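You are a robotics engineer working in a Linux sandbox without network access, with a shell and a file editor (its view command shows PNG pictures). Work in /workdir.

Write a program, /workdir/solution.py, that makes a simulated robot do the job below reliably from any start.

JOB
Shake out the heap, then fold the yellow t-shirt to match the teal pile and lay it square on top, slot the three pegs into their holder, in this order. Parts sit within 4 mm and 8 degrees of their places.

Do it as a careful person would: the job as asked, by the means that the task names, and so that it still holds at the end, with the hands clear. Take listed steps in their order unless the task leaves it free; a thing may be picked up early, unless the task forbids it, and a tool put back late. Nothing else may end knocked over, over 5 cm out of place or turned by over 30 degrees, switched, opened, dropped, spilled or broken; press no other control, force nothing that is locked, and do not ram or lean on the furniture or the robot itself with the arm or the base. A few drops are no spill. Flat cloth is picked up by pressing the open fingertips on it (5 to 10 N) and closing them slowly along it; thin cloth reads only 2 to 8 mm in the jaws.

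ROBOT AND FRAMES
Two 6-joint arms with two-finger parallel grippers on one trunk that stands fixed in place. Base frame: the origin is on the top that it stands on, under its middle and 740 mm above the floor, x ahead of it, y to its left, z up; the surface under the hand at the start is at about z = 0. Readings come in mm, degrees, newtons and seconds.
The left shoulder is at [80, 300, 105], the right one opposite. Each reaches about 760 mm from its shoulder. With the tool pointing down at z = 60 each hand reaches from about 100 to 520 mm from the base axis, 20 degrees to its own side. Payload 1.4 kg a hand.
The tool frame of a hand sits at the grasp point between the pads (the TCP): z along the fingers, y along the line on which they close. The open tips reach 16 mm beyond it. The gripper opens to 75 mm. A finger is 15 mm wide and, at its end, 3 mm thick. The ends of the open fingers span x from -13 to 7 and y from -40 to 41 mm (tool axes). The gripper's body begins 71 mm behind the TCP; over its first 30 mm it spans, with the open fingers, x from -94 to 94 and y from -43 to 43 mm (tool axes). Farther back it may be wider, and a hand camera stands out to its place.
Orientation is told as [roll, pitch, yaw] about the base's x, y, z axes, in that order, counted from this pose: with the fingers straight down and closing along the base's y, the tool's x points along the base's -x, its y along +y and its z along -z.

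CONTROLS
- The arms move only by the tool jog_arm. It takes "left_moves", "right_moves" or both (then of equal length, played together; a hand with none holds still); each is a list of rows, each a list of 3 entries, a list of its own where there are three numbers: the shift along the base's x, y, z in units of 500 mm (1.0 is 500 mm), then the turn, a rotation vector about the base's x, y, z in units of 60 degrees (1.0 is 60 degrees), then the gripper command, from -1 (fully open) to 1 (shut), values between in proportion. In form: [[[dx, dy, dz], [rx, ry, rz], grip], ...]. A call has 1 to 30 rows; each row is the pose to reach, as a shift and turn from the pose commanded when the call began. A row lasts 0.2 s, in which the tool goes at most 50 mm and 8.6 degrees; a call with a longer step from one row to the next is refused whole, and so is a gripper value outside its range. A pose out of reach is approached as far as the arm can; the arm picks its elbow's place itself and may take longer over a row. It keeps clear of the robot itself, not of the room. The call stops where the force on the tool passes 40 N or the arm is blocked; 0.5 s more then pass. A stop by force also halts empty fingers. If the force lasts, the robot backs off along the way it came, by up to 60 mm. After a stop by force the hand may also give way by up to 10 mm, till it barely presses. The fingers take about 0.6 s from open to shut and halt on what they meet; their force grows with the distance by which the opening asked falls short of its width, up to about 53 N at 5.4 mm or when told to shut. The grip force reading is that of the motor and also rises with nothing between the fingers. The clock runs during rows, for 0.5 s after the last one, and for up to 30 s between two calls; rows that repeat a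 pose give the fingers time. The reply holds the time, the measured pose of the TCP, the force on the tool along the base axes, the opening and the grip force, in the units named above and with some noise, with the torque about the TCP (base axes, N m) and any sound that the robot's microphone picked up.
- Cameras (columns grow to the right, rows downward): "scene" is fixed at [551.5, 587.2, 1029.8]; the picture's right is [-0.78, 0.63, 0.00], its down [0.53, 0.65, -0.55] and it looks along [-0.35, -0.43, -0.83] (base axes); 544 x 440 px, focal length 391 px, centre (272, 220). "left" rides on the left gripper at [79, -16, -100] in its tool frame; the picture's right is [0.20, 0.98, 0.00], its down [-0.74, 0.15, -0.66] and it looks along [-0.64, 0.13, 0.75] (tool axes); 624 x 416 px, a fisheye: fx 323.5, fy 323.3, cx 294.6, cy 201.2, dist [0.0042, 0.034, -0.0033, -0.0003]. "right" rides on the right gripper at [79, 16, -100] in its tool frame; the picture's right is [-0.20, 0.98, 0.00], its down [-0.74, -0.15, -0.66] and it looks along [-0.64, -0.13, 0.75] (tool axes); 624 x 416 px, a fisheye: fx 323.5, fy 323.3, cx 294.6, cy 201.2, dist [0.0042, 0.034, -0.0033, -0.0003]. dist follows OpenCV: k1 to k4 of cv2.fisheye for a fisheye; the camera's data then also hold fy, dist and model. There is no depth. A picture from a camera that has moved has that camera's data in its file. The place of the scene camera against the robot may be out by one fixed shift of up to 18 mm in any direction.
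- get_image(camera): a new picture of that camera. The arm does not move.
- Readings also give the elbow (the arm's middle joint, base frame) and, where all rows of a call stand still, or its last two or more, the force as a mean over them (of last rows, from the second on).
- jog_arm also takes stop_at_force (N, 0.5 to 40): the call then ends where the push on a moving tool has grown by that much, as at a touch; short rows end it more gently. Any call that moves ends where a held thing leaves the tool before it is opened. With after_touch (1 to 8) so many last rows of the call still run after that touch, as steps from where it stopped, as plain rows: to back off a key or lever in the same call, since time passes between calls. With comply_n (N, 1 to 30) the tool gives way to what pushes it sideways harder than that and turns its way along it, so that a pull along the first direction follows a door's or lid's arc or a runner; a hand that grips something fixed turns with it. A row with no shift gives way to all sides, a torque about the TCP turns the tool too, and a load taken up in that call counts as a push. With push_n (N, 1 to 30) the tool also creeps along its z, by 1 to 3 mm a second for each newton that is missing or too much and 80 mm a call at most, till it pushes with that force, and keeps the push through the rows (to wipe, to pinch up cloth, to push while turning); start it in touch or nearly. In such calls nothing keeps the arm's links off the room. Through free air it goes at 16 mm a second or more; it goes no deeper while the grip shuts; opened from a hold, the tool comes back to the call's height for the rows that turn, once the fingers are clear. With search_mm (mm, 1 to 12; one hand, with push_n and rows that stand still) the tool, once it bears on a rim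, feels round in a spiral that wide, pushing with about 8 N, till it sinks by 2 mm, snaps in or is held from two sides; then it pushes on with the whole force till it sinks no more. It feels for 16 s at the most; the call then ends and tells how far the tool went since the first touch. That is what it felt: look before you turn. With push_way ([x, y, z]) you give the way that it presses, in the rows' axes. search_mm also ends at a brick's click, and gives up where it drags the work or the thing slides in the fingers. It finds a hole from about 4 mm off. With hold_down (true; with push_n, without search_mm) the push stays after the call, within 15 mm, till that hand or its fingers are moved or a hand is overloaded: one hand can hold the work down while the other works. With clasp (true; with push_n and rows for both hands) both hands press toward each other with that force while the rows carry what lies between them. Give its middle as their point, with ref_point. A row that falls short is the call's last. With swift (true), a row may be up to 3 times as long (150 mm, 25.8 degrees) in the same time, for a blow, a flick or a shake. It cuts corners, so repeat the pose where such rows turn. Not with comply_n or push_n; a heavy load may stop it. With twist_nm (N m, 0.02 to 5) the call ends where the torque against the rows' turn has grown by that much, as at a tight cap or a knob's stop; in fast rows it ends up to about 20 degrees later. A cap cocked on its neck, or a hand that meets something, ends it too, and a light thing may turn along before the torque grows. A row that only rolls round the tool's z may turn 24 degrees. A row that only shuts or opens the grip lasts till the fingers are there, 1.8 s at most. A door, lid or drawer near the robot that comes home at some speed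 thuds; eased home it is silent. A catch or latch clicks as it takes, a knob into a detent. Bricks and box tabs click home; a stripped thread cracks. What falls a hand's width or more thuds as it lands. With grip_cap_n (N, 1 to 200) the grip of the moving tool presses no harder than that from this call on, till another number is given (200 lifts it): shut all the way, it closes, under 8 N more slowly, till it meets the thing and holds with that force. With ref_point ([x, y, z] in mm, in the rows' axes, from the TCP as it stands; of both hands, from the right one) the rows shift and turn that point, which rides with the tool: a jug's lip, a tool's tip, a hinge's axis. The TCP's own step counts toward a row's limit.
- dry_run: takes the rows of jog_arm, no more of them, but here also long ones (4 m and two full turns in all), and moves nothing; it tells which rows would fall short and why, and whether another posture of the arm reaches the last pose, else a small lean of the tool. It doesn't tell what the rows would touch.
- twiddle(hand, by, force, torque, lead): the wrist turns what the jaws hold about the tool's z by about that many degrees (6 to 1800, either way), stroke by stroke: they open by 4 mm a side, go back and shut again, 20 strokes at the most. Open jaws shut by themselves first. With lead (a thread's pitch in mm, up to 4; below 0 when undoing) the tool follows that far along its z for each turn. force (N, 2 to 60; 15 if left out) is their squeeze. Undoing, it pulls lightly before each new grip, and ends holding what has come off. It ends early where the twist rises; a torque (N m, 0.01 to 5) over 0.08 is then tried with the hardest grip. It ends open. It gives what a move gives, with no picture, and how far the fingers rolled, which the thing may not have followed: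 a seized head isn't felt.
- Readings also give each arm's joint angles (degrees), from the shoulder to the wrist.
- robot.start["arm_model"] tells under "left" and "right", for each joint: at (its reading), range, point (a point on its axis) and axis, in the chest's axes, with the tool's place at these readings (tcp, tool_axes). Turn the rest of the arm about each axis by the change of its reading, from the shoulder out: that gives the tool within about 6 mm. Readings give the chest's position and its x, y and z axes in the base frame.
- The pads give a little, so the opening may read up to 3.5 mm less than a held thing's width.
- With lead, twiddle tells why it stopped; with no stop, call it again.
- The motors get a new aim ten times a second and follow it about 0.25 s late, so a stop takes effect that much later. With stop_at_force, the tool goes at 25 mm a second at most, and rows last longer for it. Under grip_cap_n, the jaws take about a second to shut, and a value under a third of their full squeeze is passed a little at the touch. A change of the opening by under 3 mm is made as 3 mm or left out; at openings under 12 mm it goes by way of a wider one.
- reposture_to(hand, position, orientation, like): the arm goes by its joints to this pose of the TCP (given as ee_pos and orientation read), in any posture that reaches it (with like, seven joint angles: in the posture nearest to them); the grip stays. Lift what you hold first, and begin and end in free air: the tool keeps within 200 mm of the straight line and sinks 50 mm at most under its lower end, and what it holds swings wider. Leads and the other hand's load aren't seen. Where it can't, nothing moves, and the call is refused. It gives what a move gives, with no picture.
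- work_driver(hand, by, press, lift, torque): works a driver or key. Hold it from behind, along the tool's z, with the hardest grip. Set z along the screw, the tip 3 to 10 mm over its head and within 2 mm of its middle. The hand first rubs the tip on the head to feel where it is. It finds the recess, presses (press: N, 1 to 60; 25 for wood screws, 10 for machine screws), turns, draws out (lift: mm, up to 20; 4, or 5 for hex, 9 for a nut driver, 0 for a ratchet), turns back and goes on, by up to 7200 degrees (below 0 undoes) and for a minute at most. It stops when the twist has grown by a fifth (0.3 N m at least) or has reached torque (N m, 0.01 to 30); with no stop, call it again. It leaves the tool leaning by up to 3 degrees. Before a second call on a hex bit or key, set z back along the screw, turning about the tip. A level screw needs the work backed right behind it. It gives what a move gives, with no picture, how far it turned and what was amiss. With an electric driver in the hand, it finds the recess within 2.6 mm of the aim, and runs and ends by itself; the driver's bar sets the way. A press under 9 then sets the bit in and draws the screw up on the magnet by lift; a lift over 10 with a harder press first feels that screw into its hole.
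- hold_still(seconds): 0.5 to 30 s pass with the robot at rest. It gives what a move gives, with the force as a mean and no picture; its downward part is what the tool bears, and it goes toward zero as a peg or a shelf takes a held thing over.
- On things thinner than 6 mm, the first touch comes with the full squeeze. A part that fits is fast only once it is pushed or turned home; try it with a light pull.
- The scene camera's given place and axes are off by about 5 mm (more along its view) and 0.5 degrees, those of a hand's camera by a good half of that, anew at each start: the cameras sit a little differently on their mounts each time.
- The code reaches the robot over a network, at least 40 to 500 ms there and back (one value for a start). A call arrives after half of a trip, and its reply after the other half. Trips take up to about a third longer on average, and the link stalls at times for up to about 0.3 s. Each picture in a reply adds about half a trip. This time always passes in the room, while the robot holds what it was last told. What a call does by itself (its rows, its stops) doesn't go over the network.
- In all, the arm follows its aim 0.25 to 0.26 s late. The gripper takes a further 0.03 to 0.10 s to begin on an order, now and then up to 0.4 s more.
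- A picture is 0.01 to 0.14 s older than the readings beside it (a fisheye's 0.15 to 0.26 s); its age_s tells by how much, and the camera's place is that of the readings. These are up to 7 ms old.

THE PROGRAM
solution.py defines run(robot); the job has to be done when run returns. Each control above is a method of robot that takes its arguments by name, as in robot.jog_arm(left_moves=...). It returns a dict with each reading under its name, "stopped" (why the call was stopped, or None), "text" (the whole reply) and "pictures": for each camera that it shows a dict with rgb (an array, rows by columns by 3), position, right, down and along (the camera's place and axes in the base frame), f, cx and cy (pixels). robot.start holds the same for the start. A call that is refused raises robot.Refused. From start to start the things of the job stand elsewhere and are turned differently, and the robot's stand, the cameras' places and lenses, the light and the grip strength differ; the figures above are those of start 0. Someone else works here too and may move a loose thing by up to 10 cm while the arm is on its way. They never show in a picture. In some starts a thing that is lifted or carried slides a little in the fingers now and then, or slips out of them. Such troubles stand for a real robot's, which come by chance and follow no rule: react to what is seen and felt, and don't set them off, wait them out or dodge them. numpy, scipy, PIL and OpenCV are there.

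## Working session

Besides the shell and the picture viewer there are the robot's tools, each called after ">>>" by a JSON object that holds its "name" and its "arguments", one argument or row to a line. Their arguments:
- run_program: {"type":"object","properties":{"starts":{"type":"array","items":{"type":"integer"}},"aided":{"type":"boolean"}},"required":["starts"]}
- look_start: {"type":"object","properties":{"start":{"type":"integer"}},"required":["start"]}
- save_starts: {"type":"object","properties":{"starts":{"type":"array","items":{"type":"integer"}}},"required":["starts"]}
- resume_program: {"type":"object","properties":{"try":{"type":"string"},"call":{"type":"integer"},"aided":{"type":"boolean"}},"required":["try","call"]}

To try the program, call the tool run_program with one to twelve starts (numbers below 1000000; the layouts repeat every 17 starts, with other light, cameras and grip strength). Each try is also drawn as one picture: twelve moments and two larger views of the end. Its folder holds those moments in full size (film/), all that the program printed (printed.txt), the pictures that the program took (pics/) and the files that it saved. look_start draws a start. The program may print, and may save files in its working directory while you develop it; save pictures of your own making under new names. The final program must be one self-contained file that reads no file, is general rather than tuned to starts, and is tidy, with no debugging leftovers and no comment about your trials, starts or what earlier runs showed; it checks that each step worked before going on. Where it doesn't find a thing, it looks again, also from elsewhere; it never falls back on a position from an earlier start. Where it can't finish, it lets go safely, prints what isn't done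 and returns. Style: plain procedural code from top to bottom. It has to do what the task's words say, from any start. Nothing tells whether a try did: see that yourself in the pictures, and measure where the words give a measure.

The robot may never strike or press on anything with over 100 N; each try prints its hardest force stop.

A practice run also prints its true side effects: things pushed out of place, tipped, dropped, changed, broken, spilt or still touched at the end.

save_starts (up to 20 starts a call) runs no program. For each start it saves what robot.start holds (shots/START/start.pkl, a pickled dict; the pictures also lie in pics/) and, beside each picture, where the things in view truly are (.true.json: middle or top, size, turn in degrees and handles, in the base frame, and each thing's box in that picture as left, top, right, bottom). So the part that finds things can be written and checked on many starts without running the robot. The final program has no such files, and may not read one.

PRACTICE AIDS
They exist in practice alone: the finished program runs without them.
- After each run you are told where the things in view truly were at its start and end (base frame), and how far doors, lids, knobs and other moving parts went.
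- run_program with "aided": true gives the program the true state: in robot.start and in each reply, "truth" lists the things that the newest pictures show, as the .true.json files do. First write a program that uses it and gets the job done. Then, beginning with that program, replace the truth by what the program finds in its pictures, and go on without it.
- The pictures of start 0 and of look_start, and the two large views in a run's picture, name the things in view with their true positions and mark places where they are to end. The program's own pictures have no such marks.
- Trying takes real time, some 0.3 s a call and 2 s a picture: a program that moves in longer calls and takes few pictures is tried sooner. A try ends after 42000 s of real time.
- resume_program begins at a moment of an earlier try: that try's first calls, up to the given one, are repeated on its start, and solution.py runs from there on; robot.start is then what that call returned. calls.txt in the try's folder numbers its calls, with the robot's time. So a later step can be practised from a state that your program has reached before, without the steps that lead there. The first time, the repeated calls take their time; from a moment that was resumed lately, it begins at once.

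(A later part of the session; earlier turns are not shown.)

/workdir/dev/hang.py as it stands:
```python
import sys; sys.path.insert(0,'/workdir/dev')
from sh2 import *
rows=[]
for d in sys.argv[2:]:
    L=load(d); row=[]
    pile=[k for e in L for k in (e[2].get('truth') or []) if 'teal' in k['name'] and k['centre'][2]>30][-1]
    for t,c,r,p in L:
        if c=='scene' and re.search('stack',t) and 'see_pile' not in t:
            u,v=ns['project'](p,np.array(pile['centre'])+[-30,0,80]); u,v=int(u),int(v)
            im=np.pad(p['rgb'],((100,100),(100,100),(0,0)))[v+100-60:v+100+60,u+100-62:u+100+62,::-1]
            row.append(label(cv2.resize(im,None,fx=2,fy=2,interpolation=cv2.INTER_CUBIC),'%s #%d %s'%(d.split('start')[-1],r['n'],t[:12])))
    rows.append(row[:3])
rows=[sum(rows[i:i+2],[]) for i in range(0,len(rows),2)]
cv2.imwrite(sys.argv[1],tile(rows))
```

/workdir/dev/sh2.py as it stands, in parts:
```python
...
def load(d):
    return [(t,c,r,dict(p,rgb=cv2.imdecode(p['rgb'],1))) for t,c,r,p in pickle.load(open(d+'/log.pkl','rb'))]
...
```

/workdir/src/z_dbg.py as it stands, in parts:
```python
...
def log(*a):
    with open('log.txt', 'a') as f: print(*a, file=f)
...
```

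>>> {"name": "run_program", "arguments": {
  "starts": [1,4,8,13,15,16,2,7,9,12,14,21],
  "aided": true
}}

```text
start 1: the program ran to its end; ended at 325 s after 183 calls; force stops 0; side effects: none; picture: runs/028_start1/film.png
truly, at the start (base frame, mm): yellow t-shirt middle [347.0, 174.0, 33.0], its own corners (two of the hem, then the upper outer ends) [[412.0, 177.0, 2.0], [357.0, 179.0, 1.0], [319.0, 272.0, 1.0], [404.0, 96.0, 6.0]], the middle of its top edge [265.0, 180.0, 2.0], 20% lying open; peg holder middle [500.0, -392.0, 8.0], turned 86.0 degrees; red peg middle [501.0, -587.0, 17.0], turned 93.0 degrees; red peg middle [498.0, -540.0, 17.0], turned 93.0 degrees; red peg middle [496.0, -493.0, 17.0], turned 93.0 degrees; folded teal t-shirt middle [275.0, -494.0, 39.0], turned 96.0 degrees; folded teal t-shirt middle [274.0, -501.0, 18.0], turned 93.0 degrees; laundry board middle [278.0, -497.0, 4.0], turned 95.0 degrees; checked napkin middle [223.0, -722.0, 25.0], its own corners [[254.0, -725.0, 1.0], [195.0, -649.0, 5.0], [148.0, -725.0, 39.0], [313.0, -754.0, 2.0]], 20% lying open; clothes peg board middle [498.0, -540.0, 4.0], turned 93.0 degrees
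truly, at the end (base frame, mm): yellow t-shirt middle [290.0, -502.0, 73.0], its own corners (two of the hem, then the upper outer ends) [[217.0, -559.0, 51.0], [354.0, -457.0, 55.0], [295.0, -432.0, 66.0], [322.0, -550.0, 83.0]], the middle of its top edge [174.0, -490.0, 51.0], 27% lying open; peg holder middle [500.0, -392.0, 8.0], turned 86.0 degrees; red peg middle [501.0, -587.0, 17.0], turned 93.0 degrees; red peg middle [498.0, -540.0, 17.0], turned 93.0 degrees; red peg middle [496.0, -493.0, 17.0], turned 93.0 degrees; folded teal t-shirt middle [275.0, -494.0, 39.0], turned 96.0 degrees; folded teal t-shirt middle [274.0, -501.0, 18.0], turned 93.0 degrees; laundry board middle [278.0, -497.0, 4.0], turned 95.0 degrees; checked napkin middle [223.0, -722.0, 25.0], its own corners [[254.0, -725.0, 1.0], [195.0, -649.0, 5.0], [148.0, -725.0, 39.0], [313.0, -754.0, 2.0]], 20% lying open; clothes peg board middle [498.0, -540.0, 4.0], turned 93.0 degrees

start 4: the program ran to its end; ended at 257 s after 182 calls; force stops 0; side effects: none; picture: runs/028_start4/film.png
truly, at the start (base frame, mm): yellow t-shirt middle [347.0, 174.0, 33.0], its own corners (two of the hem, then the upper outer ends) [[412.0, 177.0, 2.0], [357.0, 179.0, 1.0], [319.0, 272.0, 1.0], [404.0, 96.0, 6.0]], the middle of its top edge [265.0, 180.0, 2.0], 20% lying open; peg holder middle [497.0, -395.0, 8.0], turned 90.0 degrees; red peg middle [499.0, -588.0, 17.0], turned 90.0 degrees; red peg middle [499.0, -541.0, 17.0], turned 90.0 degrees; red peg middle [499.0, -494.0, 17.0], turned 90.0 degrees; folded teal t-shirt middle [277.0, -469.0, 39.0], turned 95.0 degrees; folded teal t-shirt middle [276.0, -475.0, 18.0], turned 93.0 degrees; laundry board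 middle [280.0, -471.0, 4.0], turned 94.0 degrees; checked napkin middle [223.0, -722.0, 25.0], its own corners [[254.0, -725.0, 1.0], [195.0, -649.0, 5.0], [148.0, -725.0, 39.0], [313.0, -754.0, 2.0]], 20% lying open; clothes peg board middle [499.0, -541.0, 4.0], turned 90.0 degrees
truly, at the end (base frame, mm): yellow t-shirt middle [272.0, -477.0, 64.0], its own corners (two of the hem, then the upper outer ends) [[183.0, -525.0, 58.0], [182.0, -456.0, 68.0], [302.0, -450.0, 61.0], [300.0, -574.0, 50.0]], the middle of its top edge [161.0, -470.0, 55.0], 27% lying open; peg holder middle [497.0, -395.0, 8.0], turned 90.0 degrees; red peg middle [499.0, -588.0, 17.0], turned 90.0 degrees; red peg middle [499.0, -541.0, 17.0], turned 90.0 degrees; red peg middle [499.0, -494.0, 17.0], turned 90.0 degrees; folded teal t-shirt middle [277.0, -469.0, 39.0], turned 95.0 degrees; folded teal t-shirt middle [276.0, -475.0, 18.0], turned 93.0 degrees; laundry board middle [280.0, -471.0, 4.0], turned 94.0 degrees; checked napkin middle [223.0, -722.0, 25.0], its own corners [[254.0, -725.0, 1.0], [195.0, -649.0, 5.0], [148.0, -725.0, 39.0], [313.0, -754.0, 2.0]], 20% lying open; clothes peg board middle [499.0, -541.0, 4.0], turned 90.0 degrees

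start 8: the program ran to its end; ended at 265 s after 190 calls; force stops 0; side effects: none; picture: runs/028_start8/film.png
truly, at the start (base frame, mm): yellow t-shirt middle [347.0, 174.0, 33.0], its own corners (two of the hem, then the upper outer ends) [[412.0, 177.0, 2.0], [357.0, 179.0, 1.0], [319.0, 272.0, 1.0], [404.0, 96.0, 6.0]], the middle of its top edge [265.0, 180.0, 2.0], 20% lying open; peg holder middle [497.0, -396.0, 8.0], turned 86.0 degrees; red peg middle [497.0, -587.0, 17.0], turned 90.0 degrees; red peg middle [497.0, -540.0, 17.0], turned 90.0 degrees; red peg middle [497.0, -493.0, 17.0], turned 90.0 degrees; folded teal t-shirt middle [284.0, -476.0, 39.0], turned 95.0 degrees; folded teal t-shirt middle [283.0, -482.0, 18.0], turned 92.0 degrees; laundry board middle [287.0, -479.0, 4.0], turned 93.0 degrees; checked napkin middle [223.0, -722.0, 25.0], its own corners [[254.0, -725.0, 1.0], [195.0, -649.0, 5.0], [148.0, -725.0, 39.0], [313.0, -754.0, 2.0]], 20% lying open; clothes peg board middle [497.0, -540.0, 4.0], turned 90.0 degrees
truly, at the end (base frame, mm): yellow t-shirt middle [293.0, -470.0, 64.0], its own corners (two of the hem, then the upper outer ends) [[351.0, -397.0, 51.0], [201.0, -476.0, 54.0], [332.0, -455.0, 81.0], [269.0, -620.0, 1.0]], the middle of its top edge [179.0, -472.0, 51.0], 33% lying open; peg holder middle [497.0, -396.0, 8.0], turned 86.0 degrees; red peg middle [497.0, -587.0, 17.0], turned 90.0 degrees; red peg middle [497.0, -540.0, 17.0], turned 90.0 degrees; red peg middle [497.0, -493.0, 17.0], turned 90.0 degrees; folded teal t-shirt middle [284.0, -476.0, 39.0], turned 95.0 degrees; folded teal t-shirt middle [283.0, -482.0, 18.0], turned 92.0 degrees; laundry board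 middle [287.0, -479.0, 4.0], turned 93.0 degrees; checked napkin middle [223.0, -722.0, 25.0], its own corners [[254.0, -725.0, 1.0], [195.0, -649.0, 5.0], [148.0, -725.0, 39.0], [313.0, -754.0, 2.0]], 20% lying open; clothes peg board middle [497.0, -540.0, 4.0], turned 90.0 degrees

start 13: the program ran to its end; ended at 290 s after 171 calls; force stops 0; side effects: none; picture: runs/028_start13/film.png
truly, at the start (base frame, mm): yellow t-shirt middle [347.0, 174.0, 33.0], its own corners (two of the hem, then the upper outer ends) [[412.0, 177.0, 2.0], [357.0, 179.0, 1.0], [319.0, 272.0, 1.0], [404.0, 96.0, 6.0]], the middle of its top edge [265.0, 180.0, 2.0], 20% lying open; peg holder middle [505.0, -397.0, 8.0], turned 88.0 degrees; red peg middle [489.0, -597.0, 17.0], turned 89.0 degrees; red peg middle [489.0, -550.0, 17.0], turned 89.0 degrees; red peg middle [490.0, -503.0, 17.0], turned 89.0 degrees; folded teal t-shirt middle [279.0, -495.0, 39.0], turned 89.0 degrees; folded teal t-shirt middle [280.0, -497.0, 18.0], turned 87.0 degrees; laundry board middle [281.0, -498.0, 4.0], turned 88.0 degrees; checked napkin middle [223.0, -722.0, 25.0], its own corners [[254.0, -725.0, 1.0], [195.0, -649.0, 5.0], [148.0, -725.0, 39.0], [313.0, -754.0, 2.0]], 20% lying open; clothes peg board middle [489.0, -550.0, 4.0], turned 89.0 degrees
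truly, at the end (base frame, mm): yellow t-shirt middle [267.0, -508.0, 68.0], its own corners (two of the hem, then the upper outer ends) [[177.0, -536.0, 59.0], [177.0, -490.0, 67.0], [287.0, -500.0, 55.0], [299.0, -589.0, 64.0]], the middle of its top edge [172.0, -498.0, 68.0], 25% lying open; peg holder middle [505.0, -397.0, 8.0], turned 88.0 degrees; red peg middle [489.0, -597.0, 17.0], turned 89.0 degrees; red peg middle [489.0, -550.0, 17.0], turned 89.0 degrees; red peg middle [490.0, -503.0, 17.0], turned 89.0 degrees; folded teal t-shirt middle [279.0, -495.0, 39.0], turned 89.0 degrees; folded teal t-shirt middle [280.0, -497.0, 18.0], turned 87.0 degrees; laundry board middle [281.0, -498.0, 4.0], turned 88.0 degrees; checked napkin middle [223.0, -722.0, 25.0], its own corners [[254.0, -725.0, 1.0], [195.0, -649.0, 5.0], [148.0, -725.0, 39.0], [313.0, -754.0, 2.0]], 20% lying open; clothes peg board middle [489.0, -550.0, 4.0], turned 89.0 degrees

start 15: the program ran to its end; ended at 279 s after 183 calls; force stops 0; side effects: none; picture: runs/028_start15/film.png
truly, at the start (base frame, mm): yellow t-shirt middle [347.0, 174.0, 33.0], its own corners (two of the hem, then the upper outer ends) [[412.0, 177.0, 2.0], [357.0, 179.0, 1.0], [319.0, 272.0, 1.0], [404.0, 96.0, 6.0]], the middle of its top edge [265.0, 180.0, 2.0], 20% lying open; peg holder middle [497.0, -395.0, 8.0], turned 90.0 degrees; red peg middle [497.0, -587.0, 17.0], turned 90.0 degrees; red peg middle [497.0, -540.0, 17.0], turned 90.0 degrees; red peg middle [497.0, -493.0, 17.0], turned 90.0 degrees; folded teal t-shirt middle [290.0, -496.0, 39.0], turned 89.0 degrees; folded teal t-shirt middle [291.0, -498.0, 18.0], turned 87.0 degrees; laundry board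 middle [292.0, -499.0, 4.0], turned 88.0 degrees; checked napkin middle [223.0, -722.0, 25.0], its own corners [[254.0, -725.0, 1.0], [195.0, -649.0, 5.0], [148.0, -725.0, 39.0], [313.0, -754.0, 2.0]], 20% lying open; clothes peg board middle [497.0, -540.0, 4.0], turned 90.0 degrees
truly, at the end (base frame, mm): yellow t-shirt middle [305.0, -476.0, 64.0], its own corners (two of the hem, then the upper outer ends) [[317.0, -371.0, 2.0], [229.0, -463.0, 56.0], [322.0, -487.0, 81.0], [282.0, -627.0, 1.0]], the middle of its top edge [200.0, -485.0, 51.0], 30% lying open; peg holder middle [497.0, -395.0, 8.0], turned 90.0 degrees; red peg middle [497.0, -587.0, 17.0], turned 90.0 degrees; red peg middle [497.0, -540.0, 17.0], turned 90.0 degrees; red peg middle [497.0, -493.0, 17.0], turned 90.0 degrees; folded teal t-shirt middle [290.0, -496.0, 39.0], turned 89.0 degrees; folded teal t-shirt middle [291.0, -498.0, 18.0], turned 87.0 degrees; laundry board middle [292.0, -499.0, 4.0], turned 88.0 degrees; checked napkin middle [223.0, -722.0, 25.0], its own corners [[254.0, -725.0, 1.0], [195.0, -649.0, 5.0], [148.0, -725.0, 39.0], [313.0, -754.0, 2.0]], 20% lying open; clothes peg board middle [497.0, -540.0, 4.0], turned 90.0 degrees

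start 16: the program ran to its end; ended at 252 s after 177 calls; force stops 0; side effects: none; picture: runs/028_start16/film.png
truly, at the start (base frame, mm): yellow t-shirt middle [347.0, 174.0, 33.0], its own corners (two of the hem, then the upper outer ends) [[412.0, 177.0, 2.0], [357.0, 179.0, 1.0], [319.0, 272.0, 1.0], [404.0, 96.0, 6.0]], the middle of its top edge [265.0, 180.0, 2.0], 20% lying open; peg holder middle [497.0, -395.0, 8.0], turned 90.0 degrees; red peg middle [507.0, -586.0, 17.0], turned 89.0 degrees; red peg middle [508.0, -539.0, 17.0], turned 89.0 degrees; red peg middle [508.0, -492.0, 17.0], turned 89.0 degrees; folded teal t-shirt middle [274.0, -451.0, 39.0], turned 97.0 degrees; folded teal t-shirt middle [274.0, -458.0, 18.0], turned 95.0 degrees; laundry board middle [278.0, -453.0, 4.0], turned 96.0 degrees; checked napkin middle [223.0, -722.0, 25.0], its own corners [[254.0, -725.0, 1.0], [195.0, -649.0, 5.0], [148.0, -725.0, 39.0], [313.0, -754.0, 2.0]], 20% lying open; clothes peg board middle [508.0, -539.0, 4.0], turned 89.0 degrees
truly, at the end (base frame, mm): yellow t-shirt middle [279.0, -463.0, 65.0], its own corners (two of the hem, then the upper outer ends) [[181.0, -511.0, 59.0], [189.0, -430.0, 58.0], [303.0, -453.0, 54.0], [320.0, -523.0, 59.0]], the middle of its top edge [176.0, -470.0, 56.0], 26% lying open; peg holder middle [497.0, -395.0, 8.0], turned 90.0 degrees; red peg middle [507.0, -586.0, 17.0], turned 89.0 degrees; red peg middle [508.0, -539.0, 17.0], turned 89.0 degrees; red peg middle [508.0, -492.0, 17.0], turned 89.0 degrees; folded teal t-shirt middle [274.0, -451.0, 39.0], turned 97.0 degrees; folded teal t-shirt middle [274.0, -458.0, 18.0], turned 95.0 degrees; laundry board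 middle [278.0, -453.0, 4.0], turned 96.0 degrees; checked napkin middle [223.0, -722.0, 25.0], its own corners [[254.0, -725.0, 1.0], [195.0, -649.0, 5.0], [148.0, -725.0, 39.0], [313.0, -754.0, 2.0]], 20% lying open; clothes peg board middle [508.0, -539.0, 4.0], turned 89.0 degrees

start 2: the program ran to its end; ended at 335 s after 188 calls; force stops 0; side effects: none; picture: runs/028_start2/film.png
truly, at the start (base frame, mm): yellow t-shirt middle [357.0, 186.0, 33.0], its own corners (two of the hem, then the upper outer ends) [[292.0, 183.0, 2.0], [347.0, 181.0, 1.0], [385.0, 88.0, 1.0], [300.0, 264.0, 6.0]], the middle of its top edge [439.0, 180.0, 2.0], 20% lying open; peg holder middle [494.0, -391.0, 8.0], turned 91.0 degrees; red peg middle [490.0, -585.0, 17.0], turned 87.0 degrees; red peg middle [493.0, -538.0, 17.0], turned 87.0 degrees; red peg middle [495.0, -491.0, 17.0], turned 87.0 degrees; folded teal t-shirt middle [284.0, -519.0, 39.0], turned 90.0 degrees; folded teal t-shirt middle [285.0, -522.0, 18.0], turned 88.0 degrees; laundry board middle [287.0, -522.0, 4.0], turned 89.0 degrees; checked napkin middle [223.0, -722.0, 25.0], its own corners [[254.0, -725.0, 1.0], [195.0, -649.0, 5.0], [148.0, -725.0, 39.0], [313.0, -754.0, 2.0]], 20% lying open; clothes peg board middle [493.0, -538.0, 4.0], turned 87.0 degrees
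truly, at the end (base frame, mm): yellow t-shirt middle [276.0, -529.0, 67.0], its own corners (two of the hem, then the upper outer ends) [[181.0, -594.0, 47.0], [220.0, -501.0, 63.0], [248.0, -470.0, 71.0], [308.0, -547.0, 55.0]], the middle of its top edge [183.0, -555.0, 51.0], 26% lying open; peg holder middle [494.0, -391.0, 8.0], turned 91.0 degrees; red peg middle [490.0, -585.0, 17.0], turned 87.0 degrees; red peg middle [493.0, -538.0, 17.0], turned 87.0 degrees; red peg middle [495.0, -491.0, 17.0], turned 87.0 degrees; folded teal t-shirt middle [284.0, -519.0, 39.0], turned 90.0 degrees; folded teal t-shirt middle [285.0, -522.0, 18.0], turned 88.0 degrees; laundry board middle [287.0, -522.0, 4.0], turned 89.0 degrees; checked napkin middle [223.0, -722.0, 25.0], its own corners [[254.0, -725.0, 1.0], [195.0, -649.0, 5.0], [148.0, -725.0, 39.0], [313.0, -754.0, 2.0]], 20% lying open; clothes peg board middle [493.0, -538.0, 4.0], turned 87.0 degrees

start 7: the program ran to its end; ended at 297 s after 209 calls; force stops 0; side effects: none; picture: runs/028_start7/film.png
truly, at the start (base frame, mm): yellow t-shirt middle [357.0, 186.0, 33.0], its own corners (two of the hem, then the upper outer ends) [[292.0, 183.0, 2.0], [347.0, 181.0, 1.0], [385.0, 88.0, 1.0], [300.0, 264.0, 6.0]], the middle of its top edge [439.0, 180.0, 2.0], 20% lying open; peg holder middle [508.0, -397.0, 8.0], turned 94.0 degrees; red peg middle [499.0, -595.0, 17.0], turned 94.0 degrees; red peg middle [496.0, -548.0, 17.0], turned 94.0 degrees; red peg middle [493.0, -501.0, 17.0], turned 94.0 degrees; folded teal t-shirt middle [281.0, -501.0, 39.0], turned 88.0 degrees; folded teal t-shirt middle [282.0, -502.0, 18.0], turned 86.0 degrees; laundry board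 middle [283.0, -504.0, 4.0], turned 87.0 degrees; checked napkin middle [223.0, -722.0, 25.0], its own corners [[254.0, -725.0, 1.0], [195.0, -649.0, 5.0], [148.0, -725.0, 39.0], [313.0, -754.0, 2.0]], 20% lying open; clothes peg board middle [496.0, -548.0, 4.0], turned 94.0 degrees
truly, at the end (base frame, mm): yellow t-shirt middle [309.0, -488.0, 75.0], its own corners (two of the hem, then the upper outer ends) [[329.0, -401.0, 55.0], [234.0, -474.0, 53.0], [304.0, -516.0, 51.0], [332.0, -552.0, 85.0]], the middle of its top edge [219.0, -490.0, 63.0], 23% lying open; peg holder middle [508.0, -397.0, 8.0], turned 94.0 degrees; red peg middle [499.0, -595.0, 17.0], turned 94.0 degrees; red peg middle [496.0, -548.0, 17.0], turned 94.0 degrees; red peg middle [493.0, -501.0, 17.0], turned 94.0 degrees; folded teal t-shirt middle [281.0, -501.0, 39.0], turned 88.0 degrees; folded teal t-shirt middle [282.0, -502.0, 18.0], turned 86.0 degrees; laundry board middle [283.0, -504.0, 4.0], turned 87.0 degrees; checked napkin middle [223.0, -722.0, 25.0], its own corners [[254.0, -725.0, 1.0], [195.0, -649.0, 5.0], [148.0, -725.0, 39.0], [313.0, -754.0, 2.0]], 20% lying open; clothes peg board middle [496.0, -548.0, 4.0], turned 94.0 degrees

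start 9: the program ran to its end; ended at 306 s after 199 calls; force stops 0; side effects: none; picture: runs/028_start9/film.png
truly, at the start (base frame, mm): yellow t-shirt middle [357.0, 186.0, 33.0], its own corners (two of the hem, then the upper outer ends) [[292.0, 183.0, 2.0], [347.0, 181.0, 1.0], [385.0, 88.0, 1.0], [300.0, 264.0, 6.0]], the middle of its top edge [439.0, 180.0, 2.0], 20% lying open; peg holder middle [497.0, -395.0, 8.0], turned 90.0 degrees; red peg middle [497.0, -587.0, 17.0], turned 90.0 degrees; red peg middle [497.0, -540.0, 17.0], turned 90.0 degrees; red peg middle [497.0, -493.0, 17.0], turned 90.0 degrees; folded teal t-shirt middle [278.0, -443.0, 39.0], turned 88.0 degrees; folded teal t-shirt middle [279.0, -444.0, 18.0], turned 86.0 degrees; laundry board middle [280.0, -446.0, 4.0], turned 87.0 degrees; checked napkin middle [223.0, -722.0, 25.0], its own corners [[254.0, -725.0, 1.0], [195.0, -649.0, 5.0], [148.0, -725.0, 39.0], [313.0, -754.0, 2.0]], 20% lying open; clothes peg board middle [497.0, -540.0, 4.0], turned 90.0 degrees
truly, at the end (base frame, mm): yellow t-shirt middle [297.0, -430.0, 65.0], its own corners (two of the hem, then the upper outer ends) [[318.0, -342.0, 29.0], [202.0, -400.0, 51.0], [314.0, -447.0, 61.0], [308.0, -558.0, 9.0]], the middle of its top edge [165.0, -445.0, 51.0], 31% lying open; peg holder middle [497.0, -395.0, 8.0], turned 90.0 degrees; red peg middle [497.0, -587.0, 17.0], turned 90.0 degrees; red peg middle [497.0, -540.0, 17.0], turned 90.0 degrees; red peg middle [497.0, -493.0, 17.0], turned 90.0 degrees; folded teal t-shirt middle [277.0, -443.0, 39.0], turned 88.0 degrees; folded teal t-shirt middle [279.0, -444.0, 18.0], turned 86.0 degrees; laundry board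 middle [280.0, -446.0, 4.0], turned 87.0 degrees; clothes peg board middle [497.0, -540.0, 4.0], turned 90.0 degrees; checked napkin middle [223.0, -722.0, 25.0], its own corners [[254.0, -725.0, 1.0], [195.0, -649.0, 5.0], [148.0, -725.0, 39.0], [313.0, -754.0, 2.0]], 20% lying open

start 12: the program ran to its end; ended at 322 s after 206 calls; force stops 0; side effects: none; picture: runs/028_start12/film.png
truly, at the start (base frame, mm): yellow t-shirt middle [347.0, 324.0, 33.0], its own corners (two of the hem, then the upper outer ends) [[412.0, 327.0, 2.0], [357.0, 329.0, 1.0], [319.0, 422.0, 1.0], [404.0, 246.0, 6.0]], the middle of its top edge [265.0, 330.0, 2.0], 20% lying open; peg holder middle [513.0, -240.0, 8.0], turned 84.0 degrees; red peg middle [509.0, -446.0, 17.0], turned 88.0 degrees; red peg middle [511.0, -399.0, 17.0], turned 88.0 degrees; red peg middle [512.0, -352.0, 17.0], turned 88.0 degrees; folded teal t-shirt middle [280.0, -321.0, 39.0], turned 92.0 degrees; folded teal t-shirt middle [282.0, -325.0, 18.0], turned 89.0 degrees; laundry board middle [283.0, -324.0, 4.0], turned 91.0 degrees; clothes peg board middle [511.0, -399.0, 4.0], turned 88.0 degrees; checked napkin middle [223.0, -572.0, 25.0], its own corners [[254.0, -575.0, 1.0], [195.0, -499.0, 5.0], [148.0, -575.0, 39.0], [313.0, -604.0, 2.0]], 20% lying open
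truly, at the end (base frame, mm): yellow t-shirt middle [303.0, -323.0, 65.0], its own corners (two of the hem, then the upper outer ends) [[225.0, -382.0, 51.0], [346.0, -320.0, 51.0], [333.0, -221.0, 36.0], [309.0, -357.0, 71.0]], the middle of its top edge [213.0, -289.0, 59.0], 28% lying open; peg holder middle [513.0, -240.0, 8.0], turned 84.0 degrees; red peg middle [509.0, -446.0, 17.0], turned 88.0 degrees; red peg middle [511.0, -399.0, 17.0], turned 88.0 degrees; red peg middle [512.0, -352.0, 17.0], turned 88.0 degrees; folded teal t-shirt middle [280.0, -321.0, 39.0], turned 92.0 degrees; folded teal t-shirt middle [282.0, -325.0, 18.0], turned 89.0 degrees; laundry board middle [283.0, -324.0, 4.0], turned 91.0 degrees; checked napkin middle [223.0, -572.0, 25.0], its own corners [[254.0, -575.0, 1.0], [195.0, -499.0, 5.0], [148.0, -575.0, 39.0], [313.0, -604.0, 2.0]], 20% lying open; clothes peg board middle [511.0, -399.0, 4.0], turned 88.0 degrees

start 14: the program ran to its end; ended at 473 s after 287 calls; force stops 0; side effects: none; picture: runs/028_start14/film.png
truly, at the start (base frame, mm): yellow t-shirt middle [358.0, 336.0, 32.0], its own corners (two of the hem, then the upper outer ends) [[292.0, 333.0, 2.0], [347.0, 331.0, 1.0], [385.0, 238.0, 1.0], [300.0, 414.0, 6.0]], the middle of its top edge [439.0, 330.0, 2.0], 20% lying open; peg holder middle [512.0, -244.0, 8.0], turned 87.0 degrees; red peg middle [497.0, -437.0, 17.0], turned 90.0 degrees; red peg middle [497.0, -390.0, 17.0], turned 90.0 degrees; red peg middle [497.0, -343.0, 17.0], turned 90.0 degrees; folded teal t-shirt middle [279.0, -366.0, 39.0], turned 93.0 degrees; folded teal t-shirt middle [280.0, -371.0, 18.0], turned 90.0 degrees; clothes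 peg board middle [497.0, -390.0, 4.0], turned 90.0 degrees; laundry board middle [282.0, -369.0, 4.0], turned 92.0 degrees; checked napkin middle [223.0, -572.0, 25.0], its own corners [[254.0, -575.0, 1.0], [195.0, -499.0, 5.0], [148.0, -575.0, 39.0], [313.0, -604.0, 2.0]], 20% lying open
truly, at the end (base frame, mm): yellow t-shirt middle [250.0, -434.0, 50.0], its own corners (two of the hem, then the upper outer ends) [[136.0, -482.0, 2.0], [374.0, -520.0, 2.0], [285.0, -341.0, 51.0], [242.0, -455.0, 49.0]], the middle of its top edge [163.0, -418.0, 51.0], 29% lying open; peg holder middle [518.0, -206.0, 8.0], turned 93.0 degrees; red peg middle [497.0, -437.0, 17.0], turned 90.0 degrees; red peg middle [497.0, -390.0, 17.0], turned 90.0 degrees; red peg middle [497.0, -343.0, 17.0], turned 90.0 degrees; folded teal t-shirt middle [268.0, -357.0, 39.0], turned 87.0 degrees; folded teal t-shirt middle [272.0, -358.0, 18.0], turned 85.0 degrees; laundry board middle [282.0, -370.0, 4.0], turned 92.0 degrees; checked napkin middle [224.0, -571.0, 23.0], its own corners [[254.0, -575.0, 1.0], [195.0, -497.0, 1.0], [155.0, -583.0, 43.0], [313.0, -604.0, 2.0]], 20% lying open; clothes peg board middle [497.0, -390.0, 4.0], turned 90.0 degrees

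start 21: the program ran to its end; ended at 238 s after 174 calls; force stops 0; side effects: none; picture: runs/028_start21/film.png
truly, at the start (base frame, mm): yellow t-shirt middle [347.0, 174.0, 33.0], its own corners (two of the hem, then the upper outer ends) [[412.0, 177.0, 2.0], [357.0, 179.0, 1.0], [319.0, 272.0, 1.0], [404.0, 96.0, 6.0]], the middle of its top edge [265.0, 180.0, 2.0], 20% lying open; peg holder middle [497.0, -395.0, 8.0], turned 90.0 degrees; red peg middle [499.0, -588.0, 17.0], turned 90.0 degrees; red peg middle [499.0, -541.0, 17.0], turned 90.0 degrees; red peg middle [499.0, -494.0, 17.0], turned 90.0 degrees; folded teal t-shirt middle [277.0, -469.0, 39.0], turned 95.0 degrees; folded teal t-shirt middle [276.0, -475.0, 18.0], turned 93.0 degrees; laundry board middle [280.0, -471.0, 4.0], turned 94.0 degrees; checked napkin middle [223.0, -722.0, 25.0], its own corners [[254.0, -725.0, 1.0], [195.0, -649.0, 5.0], [148.0, -725.0, 39.0], [313.0, -754.0, 2.0]], 20% lying open; clothes peg board middle [499.0, -541.0, 4.0], turned 90.0 degrees
truly, at the end (base frame, mm): yellow t-shirt middle [271.0, -473.0, 64.0], its own corners (two of the hem, then the upper outer ends) [[190.0, -520.0, 58.0], [172.0, -455.0, 66.0], [268.0, -450.0, 58.0], [307.0, -589.0, 24.0]], the middle of its top edge [171.0, -475.0, 51.0], 29% lying open; peg holder middle [497.0, -395.0, 8.0], turned 90.0 degrees; red peg middle [499.0, -588.0, 17.0], turned 90.0 degrees; red peg middle [499.0, -541.0, 17.0], turned 90.0 degrees; red peg middle [499.0, -494.0, 17.0], turned 90.0 degrees; folded teal t-shirt middle [276.0, -469.0, 39.0], turned 95.0 degrees; folded teal t-shirt middle [276.0, -475.0, 18.0], turned 93.0 degrees; laundry board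 middle [280.0, -471.0, 4.0], turned 94.0 degrees; clothes peg board middle [499.0, -541.0, 4.0], turned 90.0 degrees; checked napkin middle [223.0, -722.0, 25.0], its own corners [[254.0, -725.0, 1.0], [195.0, -649.0, 5.0], [148.0, -725.0, 39.0], [313.0, -754.0, 2.0]], 20% lying open
```

```bash
cd /workdir; python dev/flare.py runs/028_*; for s in 1 4 8 13 15 16 2 7 9 12 14 21; do echo $s $(grep "  half\|  packet\|  stack\|STACK\|STOPP" runs/028_start$s/log.txt | sed 's/array//g' | tr -s ' ' | tr '\n' '|') $(sed -n '/  packet/,$p' runs/028_start$s/log.txt | grep -c MISS); done; python dev/stk.py /tmp/a.jpg runs/028_start{1,4,8,13,15,16,2,7,9,12,14,21}
```

```text
028_start1   table W 172/175 L 193/187 top 45 | pile W 177/162 farL[85,86] farR[70,-91] nearL[-88,86] nearR[-100,-76] top 140
028_start12  table W 190/183 L 189/185 top 45 | pile W 181/162 farL[111,77] farR[83,-102] nearL[-86,73] nearR[-65,-88] top 98
028_start13  table W 178/165 L 200/192 top 52 | pile W 179/175 farL[71,83] farR[68,-96] nearL[-103,,68] nearR[-103,-107] top 110
028_start14  table W 185/167 L 184/191 top 42 | pile W 183/176 farL[58,13] farR[122,-159] nearL[-119,,3] nearR[-110,-173] top 94
028_start15  table W 188/176 L 200/195 top 45 | pile W 277/171 farL[88,119] farR[,8,-147] nearL[-91,80] nearR[-80,-90] top 100
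028_start16  table W 178/181 L 198/201 top 37 | pile W 189/184 farL[107,67] farR[68,-117] nearL[-87,85] nearR[-95,-98] top 94
028_start2   table W 198/189 L 197/210 top 45 | pile W 209/186 farL[76,99] farR[66,-110] nearL[-101,,68] nearR[-91,-118] top 114
028_start21  table W 186/190 L 199/198 top 37 | pile W 201/194 farL[77,109] farR[91,-91] nearL[-108,,91] nearR[-85,-102] top 93
028_start4   table W 177/190 L 186/189 top 37 | pile W 186/176 farL[86,85] farR[75,-101] nearL[-106,,88] nearR[-102,-88] top 100
028_start7   table W 193/170 L 199/203 top 45 | pile W 159/166 farL[105,94] farR[89,-65] nearL[-52,95] nearR[-70,-69] top 122
028_start8   table W 185/188 L 199/189 top 46 | pile W 196/217 farL[66,108] farR[119,-81] nearL[-119,,41] nearR[-25,-155] top 102
028_start9   table W 185/172 L 200/205 top 46 | pile W 195/174 farL[64,131] farR[106,-59] nearL[-95,77] nearR[-71,-96] top 96
1 half aside 3.0 span 130.0 length 444.0 line 224.0| packet [247. 1.] -3.4 213.0 189.0 fill 0.9| stack {'left': (([182., 67.]), ([ 207., -434.]), 4.1), 'right': (([171., -44.]), ([ 216., -550.]), 6.7)} span 112.0 hang 178| STACK near/far -115.0 108.0 right/left -127.0 102.0 turn -4.0 218.0 229.0 fill 0.79| 1
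4 half aside -4.0 span 123.0 length 442.0 line 221.0| packet [242. -34.] 4.8 215.0 201.0 fill 0.92| stack {'left': (([161., 32.]), ([ 172., -410.]), 4.8), 'right': (([174., -99.]), ([ 187., -544.]), 4.5)} span 131.0 hang 181| STACK near/far -122.0 89.0 right/left -116.0 89.0 turn -1.0 211.0 204.0 fill 0.86| 1
8 half aside 2.0 span 104.0 length 444.0 line 222.0| packet [251. 6.] 3.2 211.0 194.0 fill 0.93| stack {'left': (([163., 60.]), ([ 198., -420.]), 4.3), 'right': (([168., -70.]), ([ 215., -553.]), 4.7)} span 130.0 hang 192| STACK near/far -117.0 113.0 right/left -161.0 124.0 turn 17.0 241.0 249.0 fill 0.79| 1
13 half aside -1.0 span 128.0 length 448.0 line 224.0| packet [262. -16.] 1.8 208.0 197.0 fill 0.91| stack {'left': (([181., 35.]), ([ 189., -448.]), 4.8), 'right': (([181., -82.]), ([ 186., -568.]), 4.8)} span 116.0 hang 185| STACK near/far -122.0 80.0 right/left -119.0 95.0 turn 0.0 202.0 214.0 fill 0.86| 0
15 half aside -6.0 span 123.0 length 444.0 line 225.0| packet [254. -6.] -0.0 212.0 204.0 fill 0.93| stack {'left': (([180., 61.]), ([ 220., -422.]), 4.4), 'right': (([181., -77.]), ([ 221., -564.]), 5.0)} span 138.0 hang 179| STACK near/far -102.0 100.0 right/left -141.0 127.0 turn 5.0 208.0 258.0 fill 0.77| 1
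16 half aside -10.0 span 118.0 length 454.0 line 225.0| packet [247. -1.] 0.0 218.0 192.0 fill 0.9| stack {'left': (([188., 68.]), ([ 198., -381.]), 6.2), 'right': (([173., -69.]), ([ 206., -531.]), 5.4)} span 137.0 hang 176| STACK near/far -114.0 112.0 right/left -134.0 88.0 turn -4.0 217.0 225.0 fill 0.8| 0
2 half aside -4.0 span 130.0 length 452.0 line 227.0| packet [233. -11.] 1.4 212.0 220.0 fill 0.89| stack {'left': (([154., 48.]), ([ 197., -467.]), 7.5), 'right': (([154., -91.]), ([ 193., -609.]), 5.7)} span 139.0 hang 185| STACK near/far -115.0 79.0 right/left -115.0 105.0 turn 0.0 194.0 220.0 fill 0.87| 1
7 half aside -8.0 span 132.0 length 447.0 line 225.0| packet [240. -29.] 1.1 212.0 216.0 fill 0.89| stack {'left': (([158., 40.]), ([ 188., -434.]), 6.1), 'right': (([179., -76.]), ([ 204., -555.]), 4.0)} span 118.0 hang 177| STACK near/far -86.0 110.0 right/left -101.0 110.0 turn -2.0 195.0 210.0 fill 0.84| 2
9 half aside -10.0 span 111.0 length 439.0 line 218.0| packet [245. -15.] 4.1 214.0 211.0 fill 0.89| stack {'left': (([174., 52.]), ([ 202., -374.]), 7.6), 'right': (([198., -89.]), ([ 207., -520.]), 6.1)} span 142.0 hang 166| STACK near/far -117.0 114.0 right/left -123.0 119.0 turn 2.0 230.0 240.0 fill 0.8| 0
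12 half aside -15.0 span 128.0 length 444.0 line 219.0| packet [255. 34.] 9.8 210.0 204.0 fill 0.87| stack {'left': (([155., 88.]), ([ 196., -249.]), 5.5), 'right': (([170., -23.]), ([ 191., -365.]), 5.9)} span 112.0 hang 196| STACK near/far -99.0 121.0 right/left -110.0 104.0 turn -4.0 218.0 214.0 fill 0.83| 3
14 half aside -8.0 span 133.0 length 439.0 line 223.0| packet [230. 48.] 10.6 207.0 199.0 fill 0.91| stack {'left': (([129., 37.]), ([ 172., -360.]), 4.2), 'right': (([126., -99.]), ([ 155., -498.]), 4.4)} span 136.0 hang 219| STACK near/far -138.0 90.0 right/left -151.0 59.0 turn 13.0 227.0 208.0 fill 0.75| 2
21 half aside -17.0 span 122.0 length 451.0 line 221.0| packet [246. -21.] 1.7 219.0 208.0 fill 0.89| stack {'left': (([179., 48.]), ([ 188., -407.]), 4.3), 'right': (([181., -93.]), ([ 196., -552.]), 4.3)} span 141.0 hang 175| STACK near/far -120.0 91.0 right/left -129.0 107.0 turn 1.0 210.0 236.0 fill 0.82| 0
```

View /tmp/a.jpg

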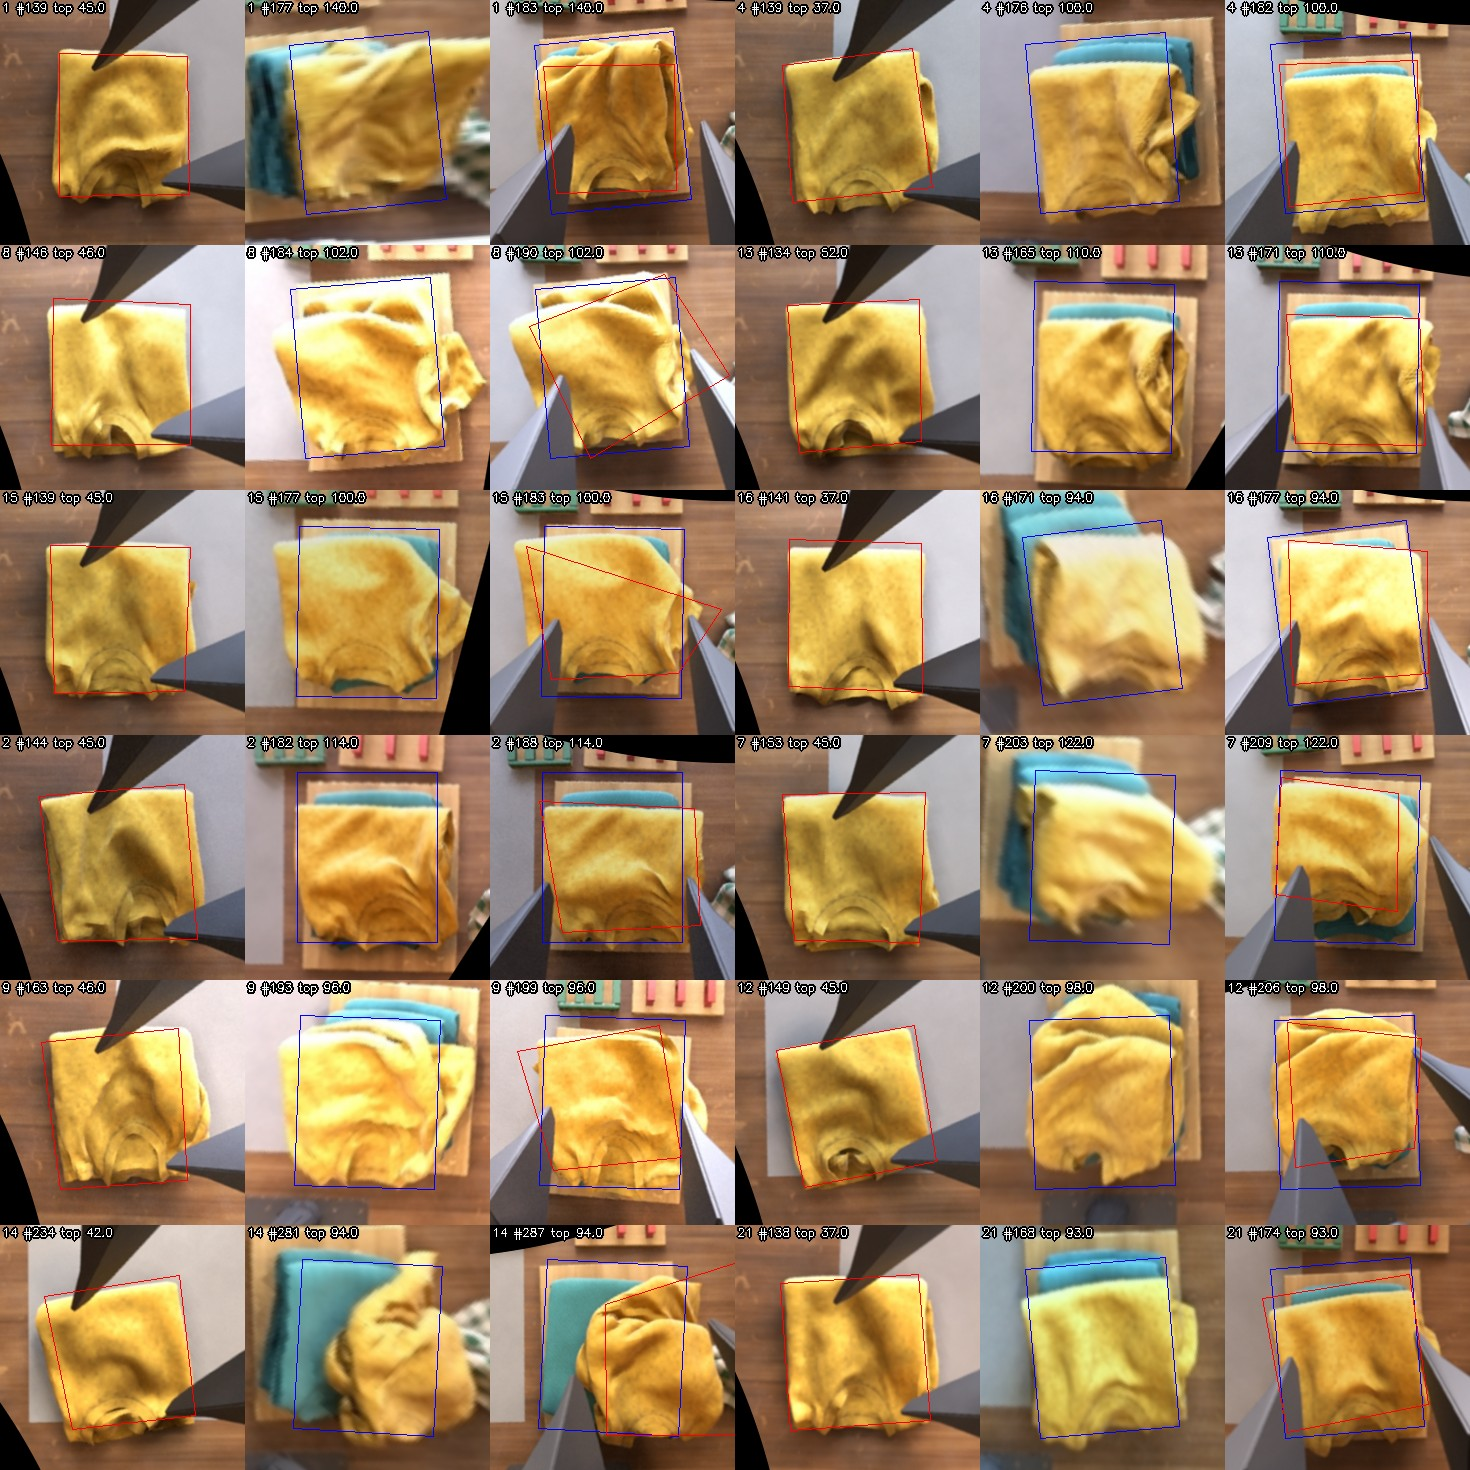

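```bash
cd /workdir; cat > dev/own.py <<'E'
import sys; sys.path.insert(0,'/workdir/dev')
from sh2 import *
for d in sys.argv[1:]:
    L=[(t,c,r) for t,c,r,p in pickle.load(open(d+'/log.pkl','rb'))]
    out=d[5:].ljust(12)
    for pat in ('fold_sides.sharpened','fold_in_half.sharpened','stack_scene','see_stack.sharpened'):
        E=[e for e in L if re.match(pat,e[0]+'_'+e[1]) and any('yellow' in k['name'] for k in e[2]['truth'])]
        if not E: continue
        y=[k for k in E[0 if pat=='stack_scene' else -1][2]['truth'] if 'yellow' in k['name']][0]; c=np.array(y['own_corners'])
        u=np.array([0,1.,0]); 
        if c[0,1]<c[1,1] and 0: pass
        out+=' | hem %3.0f slv %4.0f'%(np.linalg.norm(c[0]-c[1]),(c[2]-c[3])[1]*np.sign((c[1]-c[0])[1]))
        out+=' (%s)'%' '.join('%d'%v for v in c[:,1]-y['centre'][1])
    print(out)
E
python dev/own.py runs/026_start{4,8,3,6,0,12,14,5,1} runs/023_start{13,15,16,18,25,30,32,33}; python dev/hang.py /tmp/a.jpg runs/026_start{4,8,3,6,0,12,14,5,1} runs/023_start{13,15,16}
```

```text
026_start4   | hem  16 slv   77 (-5 -18 -42 35) | hem  16 slv   45 (0 -13 -49 -4) | hem  92 slv  -21 (-60 29 -50 -29) | hem  93 slv  -37 (-65 26 -53 -16)
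026_start8   | hem  11 slv   -1 (13 9 -29 -30) | hem  10 slv  -61 (7 2 -27 -88) | hem  65 slv   62 (-41 22 -36 -98) | hem  65 slv   49 (-47 17 -39 -88)
026_start3   | hem  17 slv -135 (-35 -28 -22 113) | hem  16 slv -120 (-12 -5 -61 59) | hem  51 slv  -66 (-48 -1 -38 28) | hem  54 slv  -68 (-50 3 -38 30)
026_start6   | hem  28 slv  121 (-11 -30 -41 80) | hem  25 slv   53 (8 -12 -51 2) | hem  64 slv  -22 (-41 20 -28 -6) | hem  59 slv  -14 (-28 29 -22 -8)
026_start0   | hem   6 slv -123 (-53 -48 -19 104) | hem  18 slv  -82 (-17 1 -61 21) | hem  89 slv  -42 (-51 35 -31 11) | hem  88 slv  -49 (-54 33 -35 14)
026_start12  | hem  12 slv  -16 (-47 -42 32 48) | hem  11 slv   40 (-14 -9 7 -33) | hem 105 slv   73 (-32 57 25 -48) | hem  86 slv   51 (-10 63 22 -29)
026_start14  | hem   8 slv  114 (-13 -18 -38 76) | hem  18 slv -109 (3 13 -63 46) | hem  86 slv  -62 (-48 29 -44 18) | hem  83 slv  -66 (-54 25 -42 24)
026_start5   | hem  13 slv  -41 (-11 -7 -15 26) | hem  13 slv  -12 (-13 -8 15 27) | hem  78 slv   17 (-63 14 16 -1) | hem  68 slv    6 (-55 12 9 3)
026_start1   | hem  23 slv   37 (19 8 -44 -7) | hem  21 slv   19 (26 10 -53 -34) | hem  64 slv   47 (-36 25 -37 -84) | hem  58 slv   39 (-31 26 -37 -76)
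023_start13  | hem  55 slv  -74 (-39 16 -31 43) | hem  58 slv  -62 (-23 35 -41 21) | hem 128 slv   58 (-88 40 -2 -60) | hem 114 slv   60 (-64 49 -4 -64)
023_start15  | hem  56 slv  -78 (-51 5 -31 47) | hem  51 slv   92 (-35 16 18 -74) | hem 128 slv  116 (-68 59 18 -98) | hem 133 slv  102 (-73 60 16 -86)
023_start16  | hem  60 slv  -92 (-22 36 -55 37) | hem  64 slv  -63 (-25 37 -41 22) | hem 158 slv   10 (-91 66 -21 -31) | hem 125 slv  -12 (-79 46 -33 -21)
023_start18  | hem  50 slv  -31 (-26 24 -10 21) | hem  41 slv  119 (-27 14 54 -65) | hem 177 slv  140 (-92 77 39 -101) | hem 128 slv  123 (-74 54 37 -86)
023_start25  | hem  43 slv  -44 (-28 12 0 44) | hem  39 slv   47 (-13 25 18 -29) | hem 127 slv   56 (-76 49 11 -45) | hem 123 slv   42 (-75 47 8 -34)
023_start30  | hem  55 slv -113 (-36 19 -58 55) | hem  58 slv   35 (-36 22 8 -27) | hem 203 slv   70 (-116 73 18 -52) | hem 158 slv   33 (-89 65 2 -31)
023_start32  | hem  43 slv  -92 (-29 14 -42 50) | hem  34 slv  -17 (-6 27 -33 -16) | hem  98 slv   40 (-47 49 2 -38) | hem 103 slv   35 (-42 61 5 -30)
023_start33  | hem  31 slv  -32 (-19 12 -51 -19) | hem  30 slv   76 (-23 6 14 -62) | hem 111 slv   94 (-83 25 2 -92) | hem 106 slv   60 (-87 17 -19 -79)
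```

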